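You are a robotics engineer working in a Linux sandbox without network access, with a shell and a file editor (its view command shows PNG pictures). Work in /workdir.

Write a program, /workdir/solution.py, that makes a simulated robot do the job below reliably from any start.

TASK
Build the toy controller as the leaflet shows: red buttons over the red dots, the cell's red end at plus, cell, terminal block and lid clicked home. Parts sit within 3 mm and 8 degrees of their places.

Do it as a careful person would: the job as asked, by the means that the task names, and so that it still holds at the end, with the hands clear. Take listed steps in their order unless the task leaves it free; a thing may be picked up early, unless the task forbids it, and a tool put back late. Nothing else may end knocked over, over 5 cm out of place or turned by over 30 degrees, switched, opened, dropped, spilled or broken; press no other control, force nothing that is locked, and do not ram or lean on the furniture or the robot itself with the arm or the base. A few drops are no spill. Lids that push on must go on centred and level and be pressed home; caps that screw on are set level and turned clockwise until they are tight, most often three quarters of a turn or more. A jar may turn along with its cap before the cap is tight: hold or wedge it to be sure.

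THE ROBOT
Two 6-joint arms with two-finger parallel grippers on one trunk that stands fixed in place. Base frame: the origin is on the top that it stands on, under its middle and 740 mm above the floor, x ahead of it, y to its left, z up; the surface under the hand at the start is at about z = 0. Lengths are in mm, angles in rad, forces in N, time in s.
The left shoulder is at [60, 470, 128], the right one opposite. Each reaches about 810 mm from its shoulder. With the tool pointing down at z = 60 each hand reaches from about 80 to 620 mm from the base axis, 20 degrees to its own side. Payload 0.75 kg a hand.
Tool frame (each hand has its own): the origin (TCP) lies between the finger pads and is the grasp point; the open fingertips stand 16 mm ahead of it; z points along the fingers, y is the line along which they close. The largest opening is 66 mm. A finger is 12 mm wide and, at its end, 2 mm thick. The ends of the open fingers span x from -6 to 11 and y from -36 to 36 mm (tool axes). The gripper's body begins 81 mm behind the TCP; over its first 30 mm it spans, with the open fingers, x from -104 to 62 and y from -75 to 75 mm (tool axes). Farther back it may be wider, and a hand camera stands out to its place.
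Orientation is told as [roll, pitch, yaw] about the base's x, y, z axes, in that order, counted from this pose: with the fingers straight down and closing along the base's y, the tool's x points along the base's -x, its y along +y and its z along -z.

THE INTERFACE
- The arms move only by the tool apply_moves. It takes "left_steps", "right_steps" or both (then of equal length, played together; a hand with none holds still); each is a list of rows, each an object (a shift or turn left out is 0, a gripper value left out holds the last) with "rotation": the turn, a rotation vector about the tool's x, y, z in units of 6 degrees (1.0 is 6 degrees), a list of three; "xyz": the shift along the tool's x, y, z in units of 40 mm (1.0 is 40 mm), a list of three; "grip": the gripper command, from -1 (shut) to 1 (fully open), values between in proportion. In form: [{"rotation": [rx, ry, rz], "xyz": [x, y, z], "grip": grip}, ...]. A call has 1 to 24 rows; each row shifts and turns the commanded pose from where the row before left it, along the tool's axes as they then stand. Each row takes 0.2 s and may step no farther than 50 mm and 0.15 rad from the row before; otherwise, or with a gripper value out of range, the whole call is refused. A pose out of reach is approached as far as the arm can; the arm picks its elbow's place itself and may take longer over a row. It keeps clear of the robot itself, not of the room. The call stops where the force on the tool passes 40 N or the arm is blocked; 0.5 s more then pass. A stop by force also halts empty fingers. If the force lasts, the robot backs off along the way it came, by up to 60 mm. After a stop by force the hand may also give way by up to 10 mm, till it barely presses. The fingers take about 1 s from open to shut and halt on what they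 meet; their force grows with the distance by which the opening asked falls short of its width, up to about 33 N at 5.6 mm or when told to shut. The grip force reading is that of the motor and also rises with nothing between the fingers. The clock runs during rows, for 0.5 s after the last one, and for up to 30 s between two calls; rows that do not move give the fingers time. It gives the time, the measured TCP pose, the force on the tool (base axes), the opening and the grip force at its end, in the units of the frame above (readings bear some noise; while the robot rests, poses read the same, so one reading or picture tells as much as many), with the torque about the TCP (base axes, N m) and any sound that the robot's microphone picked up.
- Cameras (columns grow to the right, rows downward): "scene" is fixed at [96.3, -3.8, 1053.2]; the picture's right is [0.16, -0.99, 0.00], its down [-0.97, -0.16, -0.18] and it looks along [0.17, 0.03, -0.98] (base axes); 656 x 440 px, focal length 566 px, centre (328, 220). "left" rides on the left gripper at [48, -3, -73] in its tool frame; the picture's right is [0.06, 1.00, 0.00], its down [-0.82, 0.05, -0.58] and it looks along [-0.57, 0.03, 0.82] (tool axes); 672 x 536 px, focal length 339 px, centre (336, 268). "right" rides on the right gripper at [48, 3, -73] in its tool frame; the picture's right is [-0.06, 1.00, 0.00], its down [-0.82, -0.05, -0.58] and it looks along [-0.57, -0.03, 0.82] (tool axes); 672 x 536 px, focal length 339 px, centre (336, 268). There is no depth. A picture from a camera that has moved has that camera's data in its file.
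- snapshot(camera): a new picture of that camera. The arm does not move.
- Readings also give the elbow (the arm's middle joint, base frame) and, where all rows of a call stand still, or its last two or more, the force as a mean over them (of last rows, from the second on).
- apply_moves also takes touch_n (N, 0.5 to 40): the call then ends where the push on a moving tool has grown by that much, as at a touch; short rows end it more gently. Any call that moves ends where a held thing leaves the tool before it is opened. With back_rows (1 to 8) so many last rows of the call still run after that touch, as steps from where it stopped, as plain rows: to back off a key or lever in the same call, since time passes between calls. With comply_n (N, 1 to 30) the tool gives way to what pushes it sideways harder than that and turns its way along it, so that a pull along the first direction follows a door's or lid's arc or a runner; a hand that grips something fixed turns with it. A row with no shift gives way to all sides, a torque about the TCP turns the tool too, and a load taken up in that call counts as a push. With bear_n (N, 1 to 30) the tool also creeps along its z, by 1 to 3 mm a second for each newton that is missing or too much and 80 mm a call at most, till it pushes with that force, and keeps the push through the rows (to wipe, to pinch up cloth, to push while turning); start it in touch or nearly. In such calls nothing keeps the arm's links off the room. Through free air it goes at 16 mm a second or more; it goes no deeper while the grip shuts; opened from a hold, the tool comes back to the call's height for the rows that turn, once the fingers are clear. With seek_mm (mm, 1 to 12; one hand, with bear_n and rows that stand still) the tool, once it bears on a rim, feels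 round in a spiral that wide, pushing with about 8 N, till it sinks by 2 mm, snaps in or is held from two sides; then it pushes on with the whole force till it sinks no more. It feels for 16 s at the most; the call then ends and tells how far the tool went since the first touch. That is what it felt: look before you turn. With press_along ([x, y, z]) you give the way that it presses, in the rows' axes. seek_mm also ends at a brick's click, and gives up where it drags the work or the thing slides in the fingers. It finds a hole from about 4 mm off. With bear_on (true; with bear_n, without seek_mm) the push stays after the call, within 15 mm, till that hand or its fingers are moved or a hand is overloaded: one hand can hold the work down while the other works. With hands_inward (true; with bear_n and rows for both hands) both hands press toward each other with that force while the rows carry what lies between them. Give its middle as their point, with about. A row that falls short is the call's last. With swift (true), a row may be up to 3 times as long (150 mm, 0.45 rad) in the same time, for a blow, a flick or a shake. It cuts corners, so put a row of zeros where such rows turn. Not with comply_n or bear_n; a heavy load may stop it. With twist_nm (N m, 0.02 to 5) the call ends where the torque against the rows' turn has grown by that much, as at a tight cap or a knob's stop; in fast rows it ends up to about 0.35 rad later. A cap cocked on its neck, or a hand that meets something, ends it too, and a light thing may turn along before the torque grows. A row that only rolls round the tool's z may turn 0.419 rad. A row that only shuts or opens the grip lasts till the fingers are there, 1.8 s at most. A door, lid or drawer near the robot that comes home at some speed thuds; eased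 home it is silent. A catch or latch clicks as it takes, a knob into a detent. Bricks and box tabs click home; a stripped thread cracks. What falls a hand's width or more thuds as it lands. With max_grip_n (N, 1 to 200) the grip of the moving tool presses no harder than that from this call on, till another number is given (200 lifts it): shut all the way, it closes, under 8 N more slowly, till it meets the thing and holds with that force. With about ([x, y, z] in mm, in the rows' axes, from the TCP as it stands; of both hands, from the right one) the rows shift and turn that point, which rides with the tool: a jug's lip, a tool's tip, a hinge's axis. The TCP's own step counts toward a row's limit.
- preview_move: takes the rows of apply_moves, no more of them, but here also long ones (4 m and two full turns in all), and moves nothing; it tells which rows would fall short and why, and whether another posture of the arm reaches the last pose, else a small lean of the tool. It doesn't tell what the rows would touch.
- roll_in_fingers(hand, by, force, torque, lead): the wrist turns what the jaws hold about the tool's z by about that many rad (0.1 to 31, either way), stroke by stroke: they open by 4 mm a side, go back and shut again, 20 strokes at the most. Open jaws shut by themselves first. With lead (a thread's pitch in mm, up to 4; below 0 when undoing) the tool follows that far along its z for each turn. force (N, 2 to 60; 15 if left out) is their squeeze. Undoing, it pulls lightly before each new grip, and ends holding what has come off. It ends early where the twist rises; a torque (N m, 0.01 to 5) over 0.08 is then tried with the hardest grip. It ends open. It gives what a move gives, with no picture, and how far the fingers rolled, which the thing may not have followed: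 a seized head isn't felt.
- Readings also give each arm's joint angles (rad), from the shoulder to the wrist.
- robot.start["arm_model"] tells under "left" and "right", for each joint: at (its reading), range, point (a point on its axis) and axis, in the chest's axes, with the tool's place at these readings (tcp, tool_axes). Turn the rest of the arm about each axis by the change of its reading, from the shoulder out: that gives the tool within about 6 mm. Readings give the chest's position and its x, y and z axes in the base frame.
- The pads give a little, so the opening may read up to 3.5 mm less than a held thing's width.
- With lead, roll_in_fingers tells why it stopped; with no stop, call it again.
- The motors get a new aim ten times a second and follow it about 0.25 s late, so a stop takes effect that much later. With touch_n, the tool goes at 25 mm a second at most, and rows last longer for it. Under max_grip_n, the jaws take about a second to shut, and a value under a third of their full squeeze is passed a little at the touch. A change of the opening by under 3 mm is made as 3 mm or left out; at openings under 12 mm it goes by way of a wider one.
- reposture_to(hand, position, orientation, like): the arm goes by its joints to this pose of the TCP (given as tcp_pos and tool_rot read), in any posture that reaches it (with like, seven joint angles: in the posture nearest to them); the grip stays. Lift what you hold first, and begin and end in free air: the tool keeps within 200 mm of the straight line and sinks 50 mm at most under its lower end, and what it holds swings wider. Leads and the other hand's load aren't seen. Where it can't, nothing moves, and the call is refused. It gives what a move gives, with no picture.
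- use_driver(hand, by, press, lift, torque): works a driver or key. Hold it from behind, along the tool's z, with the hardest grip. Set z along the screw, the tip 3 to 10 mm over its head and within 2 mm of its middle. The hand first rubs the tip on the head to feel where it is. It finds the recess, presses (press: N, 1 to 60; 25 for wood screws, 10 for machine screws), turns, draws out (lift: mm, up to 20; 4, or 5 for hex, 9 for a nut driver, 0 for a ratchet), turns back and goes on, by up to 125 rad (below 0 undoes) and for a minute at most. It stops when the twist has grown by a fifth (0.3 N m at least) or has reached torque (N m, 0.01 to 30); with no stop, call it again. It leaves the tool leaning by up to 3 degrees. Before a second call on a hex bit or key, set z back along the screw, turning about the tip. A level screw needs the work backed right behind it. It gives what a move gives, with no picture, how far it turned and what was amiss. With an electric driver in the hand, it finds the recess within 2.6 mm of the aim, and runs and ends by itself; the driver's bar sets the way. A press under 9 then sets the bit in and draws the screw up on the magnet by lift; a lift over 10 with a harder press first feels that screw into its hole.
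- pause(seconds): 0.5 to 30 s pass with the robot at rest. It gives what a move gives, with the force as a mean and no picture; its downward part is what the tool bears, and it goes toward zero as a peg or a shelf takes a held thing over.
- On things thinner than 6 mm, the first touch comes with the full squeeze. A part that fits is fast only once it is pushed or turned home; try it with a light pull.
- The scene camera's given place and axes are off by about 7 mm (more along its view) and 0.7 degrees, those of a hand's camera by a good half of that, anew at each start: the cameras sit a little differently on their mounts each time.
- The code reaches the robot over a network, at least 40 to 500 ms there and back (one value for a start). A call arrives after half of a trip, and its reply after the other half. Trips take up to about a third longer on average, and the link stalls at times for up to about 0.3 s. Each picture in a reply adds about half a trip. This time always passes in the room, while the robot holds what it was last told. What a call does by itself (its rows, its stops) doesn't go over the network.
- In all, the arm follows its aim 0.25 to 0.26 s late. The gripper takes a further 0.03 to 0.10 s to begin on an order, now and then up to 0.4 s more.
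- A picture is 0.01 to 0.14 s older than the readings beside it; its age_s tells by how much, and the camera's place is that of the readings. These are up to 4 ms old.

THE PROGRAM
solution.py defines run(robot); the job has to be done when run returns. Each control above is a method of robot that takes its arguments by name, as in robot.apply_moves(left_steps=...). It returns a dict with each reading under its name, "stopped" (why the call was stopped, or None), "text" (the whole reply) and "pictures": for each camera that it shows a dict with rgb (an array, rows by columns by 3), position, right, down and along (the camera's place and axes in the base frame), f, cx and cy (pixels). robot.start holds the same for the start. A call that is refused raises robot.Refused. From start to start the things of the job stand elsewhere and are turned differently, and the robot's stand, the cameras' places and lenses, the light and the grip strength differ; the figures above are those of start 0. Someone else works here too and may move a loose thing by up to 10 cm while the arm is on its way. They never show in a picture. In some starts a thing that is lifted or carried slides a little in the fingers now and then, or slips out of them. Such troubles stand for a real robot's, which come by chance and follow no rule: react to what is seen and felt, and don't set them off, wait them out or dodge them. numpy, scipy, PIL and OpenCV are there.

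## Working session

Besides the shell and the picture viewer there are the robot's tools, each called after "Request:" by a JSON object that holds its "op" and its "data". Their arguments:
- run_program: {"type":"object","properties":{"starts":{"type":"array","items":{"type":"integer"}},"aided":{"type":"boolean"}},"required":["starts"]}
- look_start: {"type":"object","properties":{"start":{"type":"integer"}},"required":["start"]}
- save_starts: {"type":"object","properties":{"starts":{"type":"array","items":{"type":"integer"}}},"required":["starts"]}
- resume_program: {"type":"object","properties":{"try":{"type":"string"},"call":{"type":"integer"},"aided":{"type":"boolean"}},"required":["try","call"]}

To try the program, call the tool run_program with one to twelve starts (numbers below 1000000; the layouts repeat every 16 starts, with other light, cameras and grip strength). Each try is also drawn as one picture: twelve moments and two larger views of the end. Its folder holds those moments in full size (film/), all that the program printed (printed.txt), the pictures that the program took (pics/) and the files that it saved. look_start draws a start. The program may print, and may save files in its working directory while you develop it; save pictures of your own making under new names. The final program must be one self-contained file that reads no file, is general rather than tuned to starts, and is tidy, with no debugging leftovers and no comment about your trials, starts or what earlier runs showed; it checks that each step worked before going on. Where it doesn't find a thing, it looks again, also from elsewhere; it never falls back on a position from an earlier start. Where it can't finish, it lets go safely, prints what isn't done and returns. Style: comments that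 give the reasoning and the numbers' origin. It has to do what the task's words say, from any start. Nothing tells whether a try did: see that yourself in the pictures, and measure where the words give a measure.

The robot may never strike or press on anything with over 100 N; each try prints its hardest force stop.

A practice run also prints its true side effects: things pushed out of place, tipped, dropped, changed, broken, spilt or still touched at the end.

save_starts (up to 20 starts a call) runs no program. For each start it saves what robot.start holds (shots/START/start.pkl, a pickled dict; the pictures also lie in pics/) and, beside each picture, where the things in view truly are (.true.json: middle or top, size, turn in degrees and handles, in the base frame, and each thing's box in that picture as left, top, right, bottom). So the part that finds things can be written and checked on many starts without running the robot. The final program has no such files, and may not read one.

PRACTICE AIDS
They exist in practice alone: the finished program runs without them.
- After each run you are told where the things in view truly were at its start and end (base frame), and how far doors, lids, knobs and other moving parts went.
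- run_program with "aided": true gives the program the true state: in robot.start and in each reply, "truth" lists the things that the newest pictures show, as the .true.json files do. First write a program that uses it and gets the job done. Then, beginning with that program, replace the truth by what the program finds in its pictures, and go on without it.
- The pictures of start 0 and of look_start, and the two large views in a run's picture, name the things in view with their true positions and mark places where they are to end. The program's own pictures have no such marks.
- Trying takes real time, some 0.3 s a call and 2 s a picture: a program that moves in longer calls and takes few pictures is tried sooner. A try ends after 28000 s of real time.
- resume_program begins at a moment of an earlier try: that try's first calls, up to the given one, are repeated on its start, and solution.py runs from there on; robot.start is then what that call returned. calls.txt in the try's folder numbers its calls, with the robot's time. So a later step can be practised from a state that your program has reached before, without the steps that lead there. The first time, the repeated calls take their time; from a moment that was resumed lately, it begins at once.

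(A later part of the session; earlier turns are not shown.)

```bash
cd /workdir; cat src/e*.py
```

```text
# ----------------------------------------------------------------------------- the kinds of part

def edge_points(faces, spacing):
    points = []
    for corners, _, _ in faces:
        for a, b in zip(corners, np.roll(corners, 1, 0)):
            points += list(np.linspace(a, b, int(norm(b - a) / spacing) + 2))
    points = np.array(points)
    return points[np.unique((points / spacing * 2).round(), axis=0, return_index=True)[1]]


QUARTER = np.pi / 2
ON_ANY_FACE = [np.eye(3), rx(QUARTER), rx(-QUARTER), ry(QUARTER), ry(-QUARTER), rx(np.pi)]


class Kind:
    """A kind of part: its shape, the weight of each colour in finding it, the ways it may lie."""

    def __init__(self, name, faces, colours, rests, unseen=()):
        self.name, self.model, self.colours, self.rests = name, Model(faces), colours, rests
        self.colour = next(iter(colours))
        self.solid = faces + list(unseen)
        self.edges = edge_points(self.solid, 5)
        self.radius = norm(self.model.points).max()
        self.weights = np.array([[weight * (material == colour) for colour, weight in colours.items()]
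                                 for material in self.model.materials], np.float32)
        self.resting = np.array([rz(yaw) @ rest for rest in rests for yaw in np.arange(24) * 15 * DEG])


SWITCH = Kind("switch", switch_faces(), {"black": 1, "red": 3}, ON_ANY_FACE[:5] + [rx(np.pi) @ ry(-8 * DEG)])
TERMINAL = Kind("terminal block", terminal_faces(), {"green": 1, "steel": 1.5}, ON_ANY_FACE)
# A pad may also rest on an edge of its cap and the end of its stem.
PAD = Kind("key pad", pad_faces(), {"wood": 1},
           [np.eye(3), rx(QUARTER), ry(QUARTER), rx(np.pi), rx(69 * DEG), ry(63 * DEG)])
LID_HEIGHT = 8.5        # plate and lip
CELL = Kind("cell", cell_faces(), {"blue": 1, "red": 1}, [np.eye(3)])
LID = Kind("lid", lid_faces(), {"wood": 1, "white": 0.5}, [np.eye(3)], block(None, span(102), span(48), (-LID_HEIGHT, 0)))
COLLARS = DOTS * [1, 1, 0] + 2 * UP
STAND = Model(stand_faces())
PAD_IN_STAND = pose([0, 0, MAT_TOP + 16])
FULL_STAND = Model(stand_faces() + moved(pad_faces(), PAD_IN_STAND))
# For a part that leans on something: every direction of its z, about 22 degrees apart, and every turn.
TUMBLED = np.array([rz(2.4 * k) @ ry(np.arccos(1 - (k + 0.5) / 40)) @ rz(turn)
                    for k in range(80) for turn in np.arange(16) * 22.5 * DEG])


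class Part:
    def __init__(self, kind, where, views=(), merit=1.0):
        self.kind, self.where, self.views, self.merit = kind, where, list(views), merit
        self.place = None       # the place where it is fitted, once it is
        self.on_its_way = False
        self.failures = []      # (arm, tool pose) of each attempt on it that failed
        self.inspections = 0
        self.clicked, self.presses = False, 0

    def best_views(self, *more):
        """Up to three of its views: the nearest, then those that add most by their direction."""
        views = self.views + list(more)
        lines = np.array([view.camera[:3, 3] for view in views]).reshape(-1, 3) - self.where[:3, 3]
        novelty, chosen = np.ones(len(views)), []
        for _ in range(min(3, len(views))):
            k = np.argmax(novelty / norm(lines))
            chosen.append(views[k])
            novelty = np.minimum(novelty, norm(unit(lines) - unit(lines[k])))
        return chosen

    def wanted_sight(self):
        """A direction in which the part should yet be seen before its pose is trusted, or None."""
        if self.kind is LID or self.inspections >= 3:
            return None
        lines = np.array([view.camera[:3, 3] for view in self.views]).reshape(-1, 3) - self.where[:3, 3]
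        if self.kind is TERMINAL:       # only its screws and its holes tell which way round it lies
            for axis in (self.where[:3, 2], -self.where[:3, 1]):
                if not (abs(lines @ axis) / norm(lines) ** 2 > 0.5 / 210).any():
                    return -unit(axis * np.sign(axis[2] + 0.3) * (-1) ** self.inspections * [1, 1, 0] + UP)
        if len(lines) < 2 or self.merit < 0.7:
            sights = np.array([rz(k + 0.4 * self.inspections) @ [0.57, 0, -0.82] for k in range(6)])
            return sights[np.argmin((-unit(lines) @ sights.T).max(0, initial=-1))]
        return None

    def grudge(self, arms):
        """cost[arm, grasp] for being like a grasp that has failed on this part."""
        tools = self.where @ GRASPS[self.kind].tools
        cost = np.full((len(arms), len(tools)), 0.5 * len(self.failures))
        for arm, tool in self.failures:
            cost[arms.index(arm)] += 0.6 * (norm(tools[:, :3, :3] - tool[:3, :3], (1, 2)) < 0.4)
        return cost


# ----------------------------------------------------------------------------- heights

MAP_LOW, MAP_SIZE = np.array([-660, -380]), np.array([1320, 840])      # 1 mm a cell


def stamp(heights, faces, where=np.eye(4)):
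    for corners, normal, _ in moved(faces, where):
        if normal[2] > 0.05:
            cells = np.round((corners[:, :2] - MAP_LOW) * 16).astype(np.int32)
            low, high = np.maximum(cells.min(0) // 16 - 1, 0), cells.max(0) // 16 + 3
            patch = heights[low[1]:high[1], low[0]:high[0]]
            if patch.size:
                face = cv2.fillConvexPoly(np.zeros_like(patch), cells - 16 * low, float(corners[:, 2].max()), shift=4)
                np.maximum(patch, face, out=patch)
    return heights


def height_at(heights, points):
    x, y = (np.clip((points[..., k] + (0.5 - MAP_LOW[k])).astype(np.int32), 0, MAP_SIZE[k] - 1) for k in (0, 1))
    return heights[y, x]


def widen(heights, by):
    return cv2.dilate(heights, cv2.getStructuringElement(cv2.MORPH_ELLIPSE, (2 * by + 1,) * 2))


COARSE_MAP = np.dstack([*np.meshgrid(*(np.arange(1, n, 3) + low for low, n in zip(MAP_LOW, MAP_SIZE))),
                        np.zeros(MAP_SIZE[::-1] // 3)])
LEAFLET_X = np.array([-90, 395])
GROUND = stamp(np.zeros(MAP_SIZE[::-1], np.float32),
               FIXTURES.faces + WALLS.faces + block(None, span(102), span(48), (MAT_TOP, FLOOR)))


# ----------------------------------------------------------------------------- finding parts

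PITCH = 1.1     # mm a pixel of the templates


def template(kind, where, camera, window, scale):
    """Weights that reward the part's colours within its outline and its main colour's absence round it."""
    shades = render(kind.model, inverse(camera) @ where, window, scale)[0]
    weights = kind.weights[shades]
    weights[grow(shades, 2) & (shades == 0), 0] = -0.4
    return weights


def patch_round(kind, view, point, radius):
    """The view's evidence for this kind round a point, with the window and scale that it is cut at."""
    scale = apply(inverse(view.camera), point)[2] / FOCAL / PITCH
    half = int(1.25 * radius / PITCH) + 3
    middle = project(view.camera, point)
    to_picture = np.c_[np.eye(2) / scale, middle - (half - 0.5) / scale - 0.5]
    patch = cv2.warpAffine(view.evidence[kind], to_picture, (2 * half, 2 * half),
                           flags=cv2.INTER_LINEAR | cv2.WARP_INVERSE_MAP)
    return patch.reshape(2 * half, 2 * half, -1), (*(middle - half / scale), *(middle + half / scale)), scale


def agreement(kind, where, view):
    """The evidence that the view gives for this pose, and the most that it could give."""
    patch, window, scale = patch_round(kind, view, where[:3, 3], kind.radius)
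    weights = template(kind, where, view.camera, window, scale)
    return (weights * patch).sum(), abs(weights * patch).sum() + 1


def merit_of(kind, where, view):
    return np.divide(*agreement(kind, where, view))


def misfit(model, where, view, painting="painted"):
    """How unlike the picture the model's painting is (or the bare background, painted in its stead)."""
    shown = imitate(model, where, view, 0.5)
    if shown is None:
        return 2.0
    return np.log(((shown["real"] - shown[painting]) ** 2).sum(-1)[shown["used"]] / 200 + 1).mean()


def guesses(kind, seed, views, rotations, ground, most):
    """The best poses near the seed, of all in which the part, so turned, touches the ground."""
    shifts = np.array(list(itertools.product(np.arange(-12, 13) * 1.3, np.arange(-12, 13) * 1.3, [0])))
    places = np.empty((len(rotations), len(shifts), 3), np.float32)
    for k, axes in enumerate(rotations):
        outline = (kind.edges @ axes.T).astype(np.float32)
        places[k] = seed + shifts
        places[k, :, 2] = (height_at(ground, places[k, :, None] + outline) - outline[:, 2]).max(1)
    scores = np.zeros(places.shape[:2])
    for view in views:
        _, window, scale = patch_round(kind, view, seed, kind.radius)
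        templates = np.array([template(kind, pose(seed, axes), view.camera, window, scale) for axes in rotations])
        patch = patch_round(kind, view, seed, kind.radius + 20)[0]
        slid = np.lib.stride_tricks.sliding_window_view(patch, templates.shape[1:])[:, :, 0]
        maps = np.tensordot(templates, slid, ((1, 2, 3), (2, 3, 4)))
        cells = (project(view.camera, places) - project(view.camera, seed)) * scale + len(slid) // 2
        u, v = np.moveaxis(np.clip(cells.round().astype(int), 0, len(slid) - 1), -1, 0)
        scores += maps[np.arange(len(rotations))[:, None], v, u]
    found = []
    for k in np.argsort(-scores.max(1))[:12 * most]:
        if all(norm(rotvec(rotations[k] @ other[:3, :3].T)) > 0.5 for other in found):
            found.append(pose(places[k, scores[k].argmax()], rotations[k]))
    return found[:most]


def examine(kind, seed, views, ground):
    """The part that explains these views best round the seed."""
    def judged(where, handicap):
        evidence, most = np.sum([agreement(kind, where, view) for view in views], 0)
        unlike = np.mean([misfit(kind.model, where, view) for view in views])
        return evidence * np.exp(-0.5 * unlike) * handicap, Part(kind, where, views, evidence / most)

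    softens = (2, 2, 1.5, 1, 1, 0)
    results = [judged(fit(kind.model, guess, views, [3, 3, 0.05, 0.002, 0.002, 0.2], softens), 1)
               for guess in guesses(kind, seed, views, kind.resting, ground, 4)]
    best = max(results, key=lambda result: result[0])[1]
    uneven = np.ptp(height_at(ground, apply(best.where, 1.4 * kind.edges))) > 2
    if best.merit < (0.9 if uneven else 0.65) and len(views) > 1:
        results += [judged(fit(kind.model, guess, views, [3, 3, 3, 0.2, 0.2, 0.2], (2,) + softens), 0.94)
                    for guess in guesses(kind, best.where[:3, 3], views[:2], TUMBLED[::1 + 15 * (kind is CELL)], ground, 6)]
    return max(results, key=lambda result: result[0])[1]


def blobs(mask, camera, height):
    """Middles and areas (mm2) of a mask's patches, taken to lie at this height."""
    _, _, stats, middles = cv2.connectedComponentsWithStats(mask.astype(np.uint8))
    points = on_plane(camera, middles[1:] + 0.5, height)
    return points, stats[1:, cv2.CC_STAT_AREA] * (apply(inverse(camera), points)[:, 2] / FOCAL) ** 2


class Scene:
    """What is known of the table: the parts, and how high things stand on it."""

    def __init__(self):
        self.parts = []
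        self.missed = []        # (kind, spot) where a part was last known before it went missing
        self.base = NOMINAL_BASE
        self.cloth_votes, self.leaflet_feet = np.zeros((2, *COARSE_MAP.shape[:2])), []

    def note_surroundings(self, view):
        """Off the mat stand a leaflet (white) and cloths (orange, yellow); both are to be kept clear of."""
        seen = view.shows(COARSE_MAP) & (norm(COARSE_MAP - view.camera[:3, 3]) < 420)
        u, v = project(view.camera, COARSE_MAP[seen]).astype(int).T
        self.cloth_votes[:, seen] += [view.likeness["cloth"][v, u] > 0, view.likeness["cloth"][v, u] <= 0]
        white = np.zeros(seen.shape, np.uint8)
        white[seen] = (view.likeness["white"][v, u] > 0) & (COARSE_MAP[seen, 1] > MAT_Y[1] + 8)
        first = white.argmax(0)
        # A column's first white cell is the leaflet's foot only if the bare table before it is seen.
        columns = np.nonzero(white.any(0) & seen[first - 3, np.arange(len(first))])[0]
        self.leaflet_feet += [y for x, y, _ in COARSE_MAP[first[columns], columns] if y < 300 and x < LEAFLET_X[1]]

    def far_edge(self, x):
        """Where the open table ends. Till the leaflet is seen, it may stand right behind the mat."""
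        if not LEAFLET_X[0] < x < LEAFLET_X[1]:
            return MAT_Y[1] + 90
        return np.percentile(self.leaflet_feet, 25) - 7 if len(self.leaflet_feet) > 30 else MAT_Y[1] + 15

    def surroundings(self):
        cloth = cv2.morphologyEx((self.cloth_votes[0] > 3 * self.cloth_votes[1]).view(np.uint8), cv2.MORPH_CLOSE, np.ones((7, 7)))
        cloth = cv2.resize(cloth, MAP_SIZE.tolist(), interpolation=cv2.INTER_NEAREST)
        heights = np.clip(1.5 * (cv2.distanceTransform(cloth, cv2.DIST_L2, 3) - 3), 0, 60)
        # The leaflet is an A3 sheet that leans back by 30 degrees.
        sheet = np.clip(1.75 * (np.arange(MAP_SIZE[1]) + MAP_LOW[1] - self.far_edge(0)), 0, 270)
        behind = slice(*(LEAFLET_X - MAP_LOW[0]))
        heights[:, behind] = np.maximum(heights[:, behind], sheet[:, None])
        # The camera's post and the arms' feet, with the berth that the robot itself gives them.
        for middle, radius, height in [(np.zeros(3), 50, 400)] + [(shoulder, *size) for shoulder in SHOULDER.values()
                                                                  for size in ((112, 95), (70, 140))]:
            cv2.circle(heights, (apply(self.base, middle)[:2] - MAP_LOW).astype(int).tolist(), radius, height, -1)
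        return heights

    def heights(self, but=None):
        heights = np.maximum(GROUND, self.surroundings())
        for part in self.parts:
            if part is not but:
                stamp(heights, part.kind.solid, part.where)
        return heights

    def loose(self, kind):
        return [part for part in self.parts if part.kind is kind and part.place is None]

    def ground(self):
        heights = GROUND.copy()
        for part in self.parts:
            if part.place is not None or part.kind is LID:
                stamp(heights, part.kind.solid, part.where)
        return heights

    def weigh(self, view):
        """Gives the view its evidence for each kind; what is fixed or fitted speaks for no loose part."""
        materials = np.array(FIXTURES.materials)
        explained = {colour: (materials == colour)[view.fixtures[0]] for colour in view.likeness}
        view.evidence = {}
        for kind in (LID, CELL, TERMINAL, SWITCH, PAD):
            view.evidence[kind] = np.dstack([
                np.minimum(view.likeness[colour], ~grow(explained[colour], 2)) * view.usable for colour in kind.colours])
            if kind is LID:
                for part in self.parts:
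                    if part.place is not None or part.kind is LID:
                        for colour in part.kind.colours:
                            explained[colour] |= silhouette(part.kind.model, part.where, view.camera)

    def find_lid(self, view, focus):
        """The lid is see-through; it is found by the pattern of its eight collars."""
        for lid in self.loose(LID):
            seen = view.shows(apply(lid.where, COLLARS)).sum() * (norm((lid.where - view.camera)[:3, 3]) < 330)
            if seen < 5 and lid is not focus:
                return
            self.parts.remove(lid)
            where = fit(LID.model, lid.where, [view], [3, 3, 1, 0.01, 0.01, 0.05], (3, 2, 2, 1, 1, 0))
            if merit_of(LID, where, view) > 0.5:
                self.parts.append(Part(LID, where, [view]))
                self.parts[-1].failures = lid.failures
                return
            self.missed.append((LID, lid.where[:3, 3]))
        points, areas = blobs(view.likeness["wood"] * view.usable > 0, view.camera, MAT_TOP + LID_HEIGHT + 1)
        points = points[(areas > 40) & (areas < 230) & (points[:, 1] < 290) & (norm(points - view.camera[:3, 3]) < 380)]
        best = 4.3, None
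        for yaw in np.arange(-60, 60) * 1.5 * DEG:
            middles = (points[:, None] - COLLARS @ rz(yaw).T).reshape(-1, 3)
            votes = np.exp(-(norm(middles[:, None] - middles) / 4) ** 4).sum(1)
            if len(votes) and votes.max() > best[0]:
                best = votes.max(), pose([*middles[votes.argmax(), :2], MAT_TOP + LID_HEIGHT], rz(yaw))
        if best[1] is not None:
            where = fit(LID.model, best[1], [view], [3, 3, 0.3, 0.003, 0.003, 0.05])
            if merit_of(LID, where, view) > 0.5:
                self.parts.append(Part(LID, where, [view]))

    def update(self, view, focus=None):
        """Checks the known parts against a new view and looks for others; `focus` is examined afresh."""
        self.weigh(view)
        if not any(part.kind is LID and part.place is not None for part in self.parts):
            self.find_lid(view, focus)
            self.weigh(view)
        self.note_surroundings(view)
        ground = self.ground()
        for kind in (CELL, TERMINAL, SWITCH, PAD):
            self.update_kind(kind, view, ground, focus)
        del view.likeness       # views are kept, and this is most of their bulk

    def update_kind(self, kind, view, ground, focus):
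        def plain(where):
            return norm(where[:3, 3] - view.camera[:3, 3]) < 330 and view.shows(apply(where, kind.edges)).mean() > 0.85

        def in_reach(point):
            return plain(pose(point + 10 * UP)) or any(norm((old.where[:3, 3] - point)[:2]) < 15 for old in earlier)

        def add(part):
            for old in self.loose(kind) + earlier:
                if norm((old.where - part.where)[:2, 3]) < 9:
                    part.failures, part.on_its_way, part.inspections = old.failures, old.on_its_way, old.inspections
                    if old in self.parts:
                        self.parts.remove(old)
            self.parts.append(part)

        earlier = []
        for part in self.loose(kind):
            if plain(part.where) or part is focus and view.shows(apply(part.where, kind.edges)).mean() > 0.5:
                if merit_of(kind, part.where, view) < 0.7 or part is focus:
                    self.parts.remove(part)
                    earlier.append(part)
                else:
                    part.views = part.best_views(view)
        if kind is PAD:
            for stand in STANDS:
                if plain(stand @ PAD_IN_STAND) and misfit(FULL_STAND, stand, view) < 0.7 * misfit(STAND, stand, view):
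                    add(Part(PAD, stand @ PAD_IN_STAND, [view]))
        left = (view.evidence[kind][..., :1 + (kind is not TERMINAL)] > 0).any(-1)
        for part in self.loose(kind):
            left &= ~grow(silhouette(kind.model, part.where, view.camera), 4)
        tried = []
        while True:
            points, areas = blobs(cv2.morphologyEx(left.view(np.uint8), cv2.MORPH_OPEN, np.ones((4, 4))), view.camera, 17)
            seeds = [point for point, area in zip(points, areas) if 70 < area < 2000 and abs(point[0]) < 425
                     and -190 < point[1] < self.far_edge(point[0]) and in_reach(point) and all(norm(point - t) > 3 for t in tried)]
            if not seeds:
                break
            tried.append(seeds[0])
            nearby = [old for old in earlier if norm((old.where[:3, 3] - seeds[0])[:2]) < 22]
            for views in [[view] + old.best_views() for old in nearby if old.views][:1] + [[view]]:
                part = examine(kind, seeds[0], views, ground)
                stands_out = misfit(kind.model, part.where, view, "background") - misfit(kind.model, part.where, view)
                if part.merit > 0.5 and stands_out > 0.3:
                    add(part)
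                    left &= ~grow(silhouette(kind.model, part.where, view.camera), 4)
                    break
        self.missed += [(kind, old.where[:3, 3]) for old in earlier
                        if all(norm((old.where - part.where)[:2, 3]) > 22 for part in self.loose(kind))]
```

```bash
cd /workdir; cat src/f*.py src/g*.py
```

```text
# ----------------------------------------------------------------------------- one arm

class Trouble(Exception):
    """A step went wrong; the job looks again and takes that step afresh."""


def between(a, b, share):
    return nudged(a, share * difference(b, a))


def rows_needed(a, b, mm, rad):
    step = difference(b, a)
    return max(1, int(np.ceil(max(norm(step[:3]) / mm, norm(step[3:]) / rad))))


class Link:
    """The robot's controls, with refusals turned into trouble and the clicks that it hears counted."""

    def __init__(self, robot):
        self.robot, self.start, self.clicks = robot, robot.start, 0

    def call(self, control, **arguments):
        try:
            reply = getattr(self.robot, control)(**arguments)
        except self.robot.Refused as refusal:
            raise Trouble(f"the robot refused a move: {refusal}") from None
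        self.clicks += any(sound in str(reply.get("heard")) for sound in ("snap", "click"))
        return reply


# How far each joint's aim must lie beyond its reading for each N mm that it is to press with (rad).
JOINT_GIVE = np.array([10, 4.3, 4.3, 12, 10, 45]) / 1e6


class Arm:
    """Moves one hand to true poses, allowing for its joints' friction, and takes its pictures."""

    def __init__(self, link, side):
        self.link, self.side = link, side
        self.calibration = Calibration(side)
        self.gains = np.ones(3, np.float32)
        self.held = None
        self.read(link.start)
        self.aim, self.heading, self.in_step = self.q, np.zeros(6), False
        # Each joint comes to rest off its aim by: bias + give * load - friction * way it last went.
        self.lag_terms = np.c_[[0, 1, 1.5, 0, 0, 0], [0, 2.5, 2.4, 0, 2.3, 0], [5, 11, 8.8, 2.2, 3, 4.8]] / 1000
        self.lag_doubt = np.array([np.diag([0.003, 0.001, 0.3 * friction]) ** 2 for friction in self.lag_terms[:, 2]])

    def read(self, reply):
        """The joint angles and the tool's pose are read with independent noise, so both are used."""
        axes = Rotation.from_euler("xyz", reply[f"{self.side}_tool_rot"]).as_matrix() @ FINGERS_DOWN
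        angles = np.delete(reply[f"{self.side}_joint angles"], 2) * JOINT_SIGN[self.side]
        other = solve_joints(self.side, pose(reply[f"{self.side}_tcp_pos"], axes))
        self.q = self.reading = np.where(abs(other - angles) < 0.01, (angles + other) / 2, angles)
        self.opening, self.reply = reply[f"{self.side}_opening"], reply

    @property
    def tool(self):
        return self.calibration.tool(self.q)

    def lag_features(self, q, heading):
        return np.c_[np.ones(6), joint_loads(self.side, q), -heading]

    def lag(self, q, heading):
        return (self.lag_terms * self.lag_features(q, heading)).sum(1)

    def learn_lag(self, joints):
        features, surprise = self.lag_features(self.q, self.heading), self.q - self.aim - self.lag(self.q, self.heading)
        for j in np.nonzero(joints)[0]:
            spread = self.lag_doubt[j] @ features[j]
            gain = spread / (features[j] @ spread + 0.002 ** 2)
            self.lag_terms[j] += gain * surprise[j]
            self.lag_doubt[j] -= np.outer(gain, spread)

    def jump(self, q):
        """Goes to an absolute aim, which also tells us again what the robot's own aim is."""
        heading = np.sign(q - self.q)
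        aim = q - self.lag(q, heading)
        T = chain(self.side, aim)[0]
        self.read(self.link.call(
            "reposture_to", hand=self.side, position=T[:3, 3].tolist(), like=np.insert(aim * JOINT_SIGN[self.side], 2, 0).tolist(),
            orientation=Rotation.from_matrix(T[:3, :3] @ FINGERS_DOWN).as_euler("xyz").tolist()))
        self.aim, self.heading, self.in_step = aim, heading, not self.reply["stopped"]

    def play(self, aims, opening=None):
        """Sends the rows that lead from the present aim through these. Gives why they stopped short, or None."""
        rows, corners = [], [chain(self.side, aim)[0] for aim in [self.aim] + aims]
        for a, b in zip(corners, corners[1:]):
            n = rows_needed(a, b, 49, 0.148)
            for k in range(n):
                step = inverse(between(a, b, k / n)) @ between(a, b, (k + 1) / n)
                rows.append({"xyz": (step[:3, 3] / 40).tolist(), "rotation": (rotvec(step[:3, :3]) / (6 * DEG)).tolist()})
        if opening is not None:
            rows[0]["grip"] = grip_value(opening)
        for k in range(0, len(rows), 24):
            self.read(self.link.call("apply_moves", **{f"{self.side}_steps": rows[k:k + 24]}))
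            short = [words for words in ("out of reach", "would meet") if words in self.reply["text"]]
            if self.reply["stopped"] or short:
                self.aim, self.heading, self.in_step = self.q, np.zeros(6), False
                return self.reply["stopped"] or short[0]
        self.aim = aims[-1]
        return None

    def follow(self, goals, opening=None, onward=False, free=True):
        """Passes through these joint readings, one a row. Gives why it stopped short, or None.

        `onward` is for a short move that goes on from the last one, and `free` for one that touches nothing.
        """
        if not self.in_step:
            with contextlib.suppress(Trouble):
                self.jump(self.q)
        start, q, heading, aims = self.q, self.q, self.heading, []
        # What the lag's model missed stays much the same while a joint goes on a little the same way.
        unexplained = onward * (start - self.aim - self.lag(start, heading))
        for goal in goals:
            moves = abs(goal - q) > 0.0007
            heading, q = np.where(moves, np.sign(goal - q), heading), np.where(moves, goal, q)
            unexplained = unexplained * (heading == self.heading)
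            aims.append(q - self.lag(q, heading) - unexplained * np.exp(-((q - start) / 0.1) ** 2))
        why = self.play(aims, opening)
        if not why:
            self.heading = heading
            if self.in_step and free:
                self.learn_lag((abs(q - start) > 0.01) & (abs(self.q - q) < 0.02))
        return why

    def bear(self, point, forces):
        """Presses at a point with these forces (N), one a row, and lets up again.

        The soft joints act as springs, so an aim beyond the touch sets the force and its direction.
        The robot's own bear_n only sets the downward part, and shoves sideways half as hard.
        """
        _, axes, at = chain(self.side, self.q)
        base = self.calibration.base
        bends = JOINT_GIVE * (np.array(forces) @ base[:3, :3] @ np.cross(axes, apply(inverse(base), point) - at).T)
        friction = self.lag_terms[:, 2] * (np.clip(bends / 0.002, -1, 1) - self.heading)
        start = self.aim
        if not self.play(list(start + bends + friction)):
            self.play([start])

    def joints(self, tool):
        q = self.calibration.joints(tool)
        if np.isnan(q).any():
            raise Trouble("a pose is out of reach")
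        return q

    def straight(self, start, goal, mm):
        n = rows_needed(start, goal, mm, 0.11)
        return [self.joints(between(start, goal, (k + 1) / n)) for k in range(n)]

    def grip(self, opening):
        self.read(self.link.call("apply_moves", **{f"{self.side}_steps": [{"grip": grip_value(opening)}]}))

    def find_fingertips(self, pictures):
        """Corrects the camera's mount. In the mean of several pictures only the fingers stay sharp."""
        nominal = NOMINAL_EYE[self.side]
        self.calibration.mount = shifted(nominal, -fingertip_shift(np.mean(pictures, 0, np.float32), nominal))
        self.calibration.set(self.calibration.errors)

    def look(self):
        picture = self.link.call("snapshot", camera=self.side)["pictures"][self.side]
        told = solve_joints(self.side, pose(picture["position"], np.c_[picture["right"], picture["down"], picture["along"]])
                            @ inverse(NOMINAL_EYE[self.side]))
        reading = np.where(abs(told - self.reading) < 0.01, (told + self.reading) / 2, self.reading)
        rgb = np.asarray(picture["rgb"], np.float32)
        camera, doubt = self.calibration.predict(reading)
        fingers = render(Model(finger_faces(self.opening, 85)), inverse(self.calibration.eye))[0] > 0
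        usable = ~grow(fingers, 4)
        mat = bare_mat(rgb, ~grow(fingers, 10), camera, min(doubt, 30))
        if mat.sum() > 4000:
            self.gains = MAT_COLOUR / np.maximum(np.median(rgb[mat], 0), 10)
        found = camera_from_grid(rgb, ~grow(~mat, 3), camera, doubt > 2)
        rgb, self.q = rgb * self.gains, reading
        if found:
            measured, covariance = found
            if doubt > 4:
                shift = squares_off(rgb, measured)
            else:
                shift = np.round((camera[:3, 3] - measured[:3, 3]) / GRID_PITCH) * GRID_PITCH * [1, 1, 0]
            if shift is not None and norm(measured[:3, 3] + shift - camera[:3, 3]) < 5 + 3 * doubt:
                self.calibration.learn(reading, shifted(measured, shift), covariance)
                camera = self.calibration.weighed(reading, shifted(measured, shift), covariance)
                self.q = self.joints(camera @ inverse(self.calibration.eye))
        view = View(camera, rgb, usable)
        view.doubt = self.calibration.predict(reading)[1]
        return view


def grip_value(opening):
    return float(np.clip(2 * opening / WIDE_OPEN - 1, -1, 1))


# ----------------------------------------------------------------------------- room for the hand

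def finger_points():
    """Points on both fingers: their place with the jaws shut, and their share of the way out."""
    points = []
    for back in (0, 3, 7, 12, 18, 25, 33, 42, 52, 64, 78):
        x0, x1, thick = finger_section(TIP - back)
        for x, s in itertools.product(np.linspace(x0, x1, 4 if back < 20 else 3), (-1, 1)):
            points += [(x, s * thick, TIP - back, s, 1), (x, s * thick / 2, TIP - back, s, 0.5)]
            if back < 10:
                points.append((x, s * 1.5, TIP - back, s, 0))
    return np.array(points, np.float32)


FINGER_POINTS = finger_points()
# The underside of the gripper's body with the camera, and its sides up toward the wrist.
BODY_POINTS = np.array(
    [(x, y, -81) for x in np.linspace(-104, 30, 9) for y in np.linspace(-75, 75, 9) if x > -50 or abs(y) < 60]
    + [(x, y, z) for x in (46, 62) for y in (-25, 0, 25) for z in (-78, -111)]
    + [(x, y, z) for x, y in ((-104, 0), (60, 0), (0, -75), (0, 75)) for z in (-111, -150)], np.float32)
GAP = 4.5       # between each open finger and the part; the hand arrives within about 2 mm


class Room:
    """Heights of all that the hand must keep clear of, widened for the fingers and for the body."""

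    def __init__(self, heights, margin=1):
        self.heights, self.for_fingers, self.for_body = heights, widen(heights, margin), widen(heights, margin + 9)

    def over(self, tools, points, heights):
        placed = points @ tools[:, :3, :3].astype(np.float32).swapaxes(1, 2) + tools[:, None, :3, 3].astype(np.float32)
        return (placed[..., 2] - height_at(heights, placed)).min(1)

    def clearance(self, tools, widths, gap=GAP):
        """How far each tool pose may sink before it touches; the body is given 7 mm more."""
        fingers = np.tile(FINGER_POINTS[:, :3], (len(tools), 1, 1))
        fingers[..., 1] += FINGER_POINTS[:, 3] * (np.reshape(widths, (-1, 1)) / 2 + gap * FINGER_POINTS[:, 4])
        return np.minimum(self.over(tools, fingers, self.for_fingers), self.over(tools, BODY_POINTS, self.for_body) - 7)


def strain(arm, tools):
    """A cost that grows toward the joints' limits, where the arm is least exact; infinite beyond."""
    q = arm.calibration.rough_joints(tools)
    spare = np.nan_to_num(np.minimum(q - JOINT_LOW, JOINT_HIGH - q), nan=-1)
    cost = np.exp(-abs(spare) / [0.1, 0.1, 0.2, 0.1, 0.05, 0.15]) @ [1, 1, 2, 1, 1, 1]
    straight_wrist = 3 * np.exp(-abs(q[..., 4]) / 0.2)
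    return np.where((spare > 0).all(-1), cost + straight_wrist, np.inf)


def raised(tools, by):
    return tools + pose(by * UP) - np.eye(4)


# ----------------------------------------------------------------------------- grasps

class Grasps:
    """The ways to hold a kind of part: tool poses in the part's frame, with widths and costs."""

    def __init__(self, pairs):
        """Each pair of faces is (frame, width, half length, half height); the jaws close along its y."""
        rows = []
        for frame, width, half_x, half_z in pairs:
            face = np.array([(x, 0, z) for x in np.arange(0.5 - half_x, half_x) for z in np.arange(0.5 - half_z, half_z)])
            slides = (0, -0.4 * half_x, 0.4 * half_x) if half_x > 10 else (0,)
            for angle, turn, depth, slide in itertools.product(np.arange(36) * 10 * DEG, (0, np.pi), (-1.5, 0, 1.5, 3, 4.5), slides):
                tool = pose([slide, 0, 0], ry(angle) @ rz(turn)) @ pose([-TIP_MIDDLE, 0, depth - TIP])
                x, _, z = apply(inverse(tool), face).T
                # The fingers must have a hold even if they come 1.5 mm short.
                held = (z < TIP - 1.5) & (x > finger_section(z)[0]) & (x < finger_section(z)[1])
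                if held.sum() >= 15:
                    cost = 22 / held.sum() + 0.05 * abs(face[held, 0].mean()) + 0.03 * abs(slide) + 0.004 * width
                    rows.append((frame @ tool, width, cost))
        self.tools, self.widths, self.costs = (np.array(column) for column in zip(*rows))


ACROSS, LENGTHWISE, FROM_TOP = np.eye(4), pose(axes=rz(QUARTER)), pose(axes=rx(QUARTER))
# Round things touch the fingers along a line, taken as a strip 4 mm wide. No finger goes on a button.
GRASPS = {SWITCH: Grasps([(ACROSS, 9.7, 14, 8), (LENGTHWISE, 27.8, 5, 8)]),
          TERMINAL: Grasps([(ACROSS, 10.8, 11, 7.5), (LENGTHWISE, 21.8, 5.5, 7.5), (FROM_TOP, 14.8, 11, 5.5)]),
          PAD: Grasps([(ACROSS, 13, 11, 4), (LENGTHWISE, 22, 6.5, 4), (shifted(FROM_TOP, -6 * UP), 20, 5, 2)]),
          CELL: Grasps([(ACROSS, 14.1, 15, 2)]),
          LID: Grasps([(pose([0, 0, 7.25], rz(k * 15 * DEG)), 21.8, 2, 7) for k in range(12)])}
HOVER = 45.0
STOP_COST = 1.5
# How a part may be put down on the way, and the extra cost where it is apt to topple or roll.
PUT_DOWN = {SWITCH: zip(ON_ANY_FACE, (0, 0, 0, 1, 1)), TERMINAL: zip(ON_ANY_FACE, (0, 0, 0, 1, 1, 0)),
            PAD: [(rx(QUARTER), 0), (rx(-QUARTER), 0), (rx(np.pi), 0), (np.eye(3), 3)], CELL: [(np.eye(3), 3)], LID: []}
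PUT_DOWN = {kind: list(ways) for kind, ways in PUT_DOWN.items()}


def grasp_costs(kind, poses, arms, room, tilt_weight):
    """cost[pose, arm, grasp] of having the hand on a part that lies at one of these poses."""
    grasps = GRASPS[kind]
    costs = np.full((len(poses), len(arms), len(grasps.tools)), np.inf)
    for row, where in zip(costs, poses):
        tools = where @ grasps.tools
        tilt = np.arccos(np.clip(-tools[:, 2, 2], -1, 1))
        few = np.nonzero((tilt < 56 * DEG) & (abs(tools[:, 2, 1]) < 0.65))[0]
        reach = np.array([np.maximum(strain(arm, tools[few]), strain(arm, raised(tools[few], HOVER))) for arm in arms])
        reached = np.isfinite(reach).any(0)
        few, reach = few[reached], reach[:, reached]
        if len(few):
            clear = room.clearance(tools[few], grasps.widths[few])
            cost = tilt_weight * (tilt[few] / (40 * DEG)) ** 2 + 3 * np.exp(-np.maximum(clear, -5) / 1.2)
            row[:, few] = reach + np.where(clear > -1, cost + 2 * abs(tools[few, 2, 1]), np.inf)
    return costs


def free_spots(room, part):
    """Bare, level spots for putting a part down: some near it, some before the housing for both hands."""
    spots = [(x, -112) for x in range(-105, 106, 35)]
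    spots += sorted(itertools.product((-300, -255, -210, -165, 160, 210, 260, 300), (-45, 20, 90, 130)),
                    key=lambda spot: norm(spot - (part.where[:2, 3] + [0, 30]) / 2))
    disc = np.array(list(itertools.product(range(-26, 27, 2), repeat=2)))
    disc = disc[norm(disc) < 27]
    level = [(*spot, height_at(room.heights, np.array(spot))) for spot in spots
             if np.ptp(height_at(room.heights, spot + disc)) < 0.5]
    return [spot for spot in level if spot[1] < MAT_Y[0]] + [spot for spot in level if spot[1] > MAT_Y[0]][:4]


def stops_for(part, room):
    """The poses in which a part may be put down, and their extra costs."""
    kind = part.kind
    ways = [(pose([x, y, z - (kind.edges @ rest[2]).min()], rz(k * 30 * DEG) @ rest), cost)
            for x, y, z in free_spots(room, part) for rest, cost in PUT_DOWN[kind] for k in range(12)]
    return [stop for stop, _ in ways], np.array([cost for _, cost in ways])


class Plan:
    """The next carry of a part: with which arm and grasp, and to which pose (a place's, or a stop's)."""

    def __init__(self, cost, part, arm, grasp, goal, place=None):
        self.cost, self.part, self.arm, self.goal, self.place = cost, part, arm, goal, place
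        self.grasp, self.tool, self.width = grasp, GRASPS[part.kind].tools[grasp], GRASPS[part.kind].widths[grasp]


def plan_carry(part, places, arms, room, with_stops):
    """The cheapest way to any of the places: straight there, or by stops that turn the part or hand it over."""
    kind = part.kind
    goals = [(place, way) for place in places for way in place.ways]
    blocked = room.over(np.array([raised(place.seat, place.depth) for place, _ in goals]), kind.edges, room.heights) < -3
    taking = grasp_costs(kind, [part.where], arms, room, 0.3)[0] + GRASPS[kind].costs + part.grudge(arms)
    fitting = grasp_costs(kind, [way for _, way in goals], arms, room, 1.2)
    fitting[blocked] = np.inf
    onward, targets = fitting, goals
    stops, extra = stops_for(part, room) if with_stops else ([], None)
    if stops:
        at_stops = grasp_costs(kind, stops, arms, room, 0.3)
        for _ in range(3):
            rest_of_way = (at_stops + GRASPS[kind].costs + onward.min(0)).min((1, 2)) + extra + STOP_COST
            onward = np.concatenate([fitting, at_stops + rest_of_way[:, None, None]])
        targets = goals + [(None, stop) for stop in stops]
    total = taking + onward
    target, arm, grasp = np.unravel_index(total.argmin(), total.shape)
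    return Plan(total.min(), part, arms[arm], grasp, targets[target][1], targets[target][0])


# ----------------------------------------------------------------------------- the places

class Place:
    """Where a part belongs. Its underside meets the rim `depth` over its seat; it is let go `short` of it."""

    def __init__(self, name, kind, seat, depth, short=0.0, clicks=False):
        self.name, self.kind, self.seat, self.depth, self.short, self.clicks = name, kind, seat, depth, short, clicks
        self.turns = [np.eye(4)] + [pose(axes=rz(np.pi))] * (kind in (LID, PAD))
        self.ways = [raised(seat, short) @ turn for turn in self.turns]


LID_SEAT = pose([0, 0, WALL_TOP + 2])
BUTTON_TOP = FLOOR + 18.4
SIDES = ["left"] * 4 + ["right"] * 4
SWITCH_PLACES = [Place(f"{side} switch {k % 4 + 1}", SWITCH, arm @ pose([23, 0, FLOOR + 7.9]), POCKET_TOP - FLOOR)
                 for k, (side, arm) in enumerate(zip(SIDES, ARMS_OF_CROSSES))]
PAD_PLACES = [Place(f"{side} key pad {k % 4 + 1}", PAD, arm @ pose([30, 0, BUTTON_TOP + 16], rz(QUARTER)), 9.8, 1.5)
              for k, (side, arm) in enumerate(zip(SIDES, ARMS_OF_CROSSES))]
# The leaflet's steps. The cell is let go early, since the fingers would meet the rails of its holder.
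STEPS = [[Place("cell", CELL, pose([0, -24, FLOOR + 7]), 11.0, 3.0, clicks=True)],
         [Place("terminal block", TERMINAL, pose([0, 24, FLOOR + 7.4]), 5.0, clicks=True)],
         SWITCH_PLACES[:4], SWITCH_PLACES[4:], [Place("lid", LID, LID_SEAT, LID_HEIGHT - 2, clicks=True)],
         PAD_PLACES[:4], PAD_PLACES[4:]]
```

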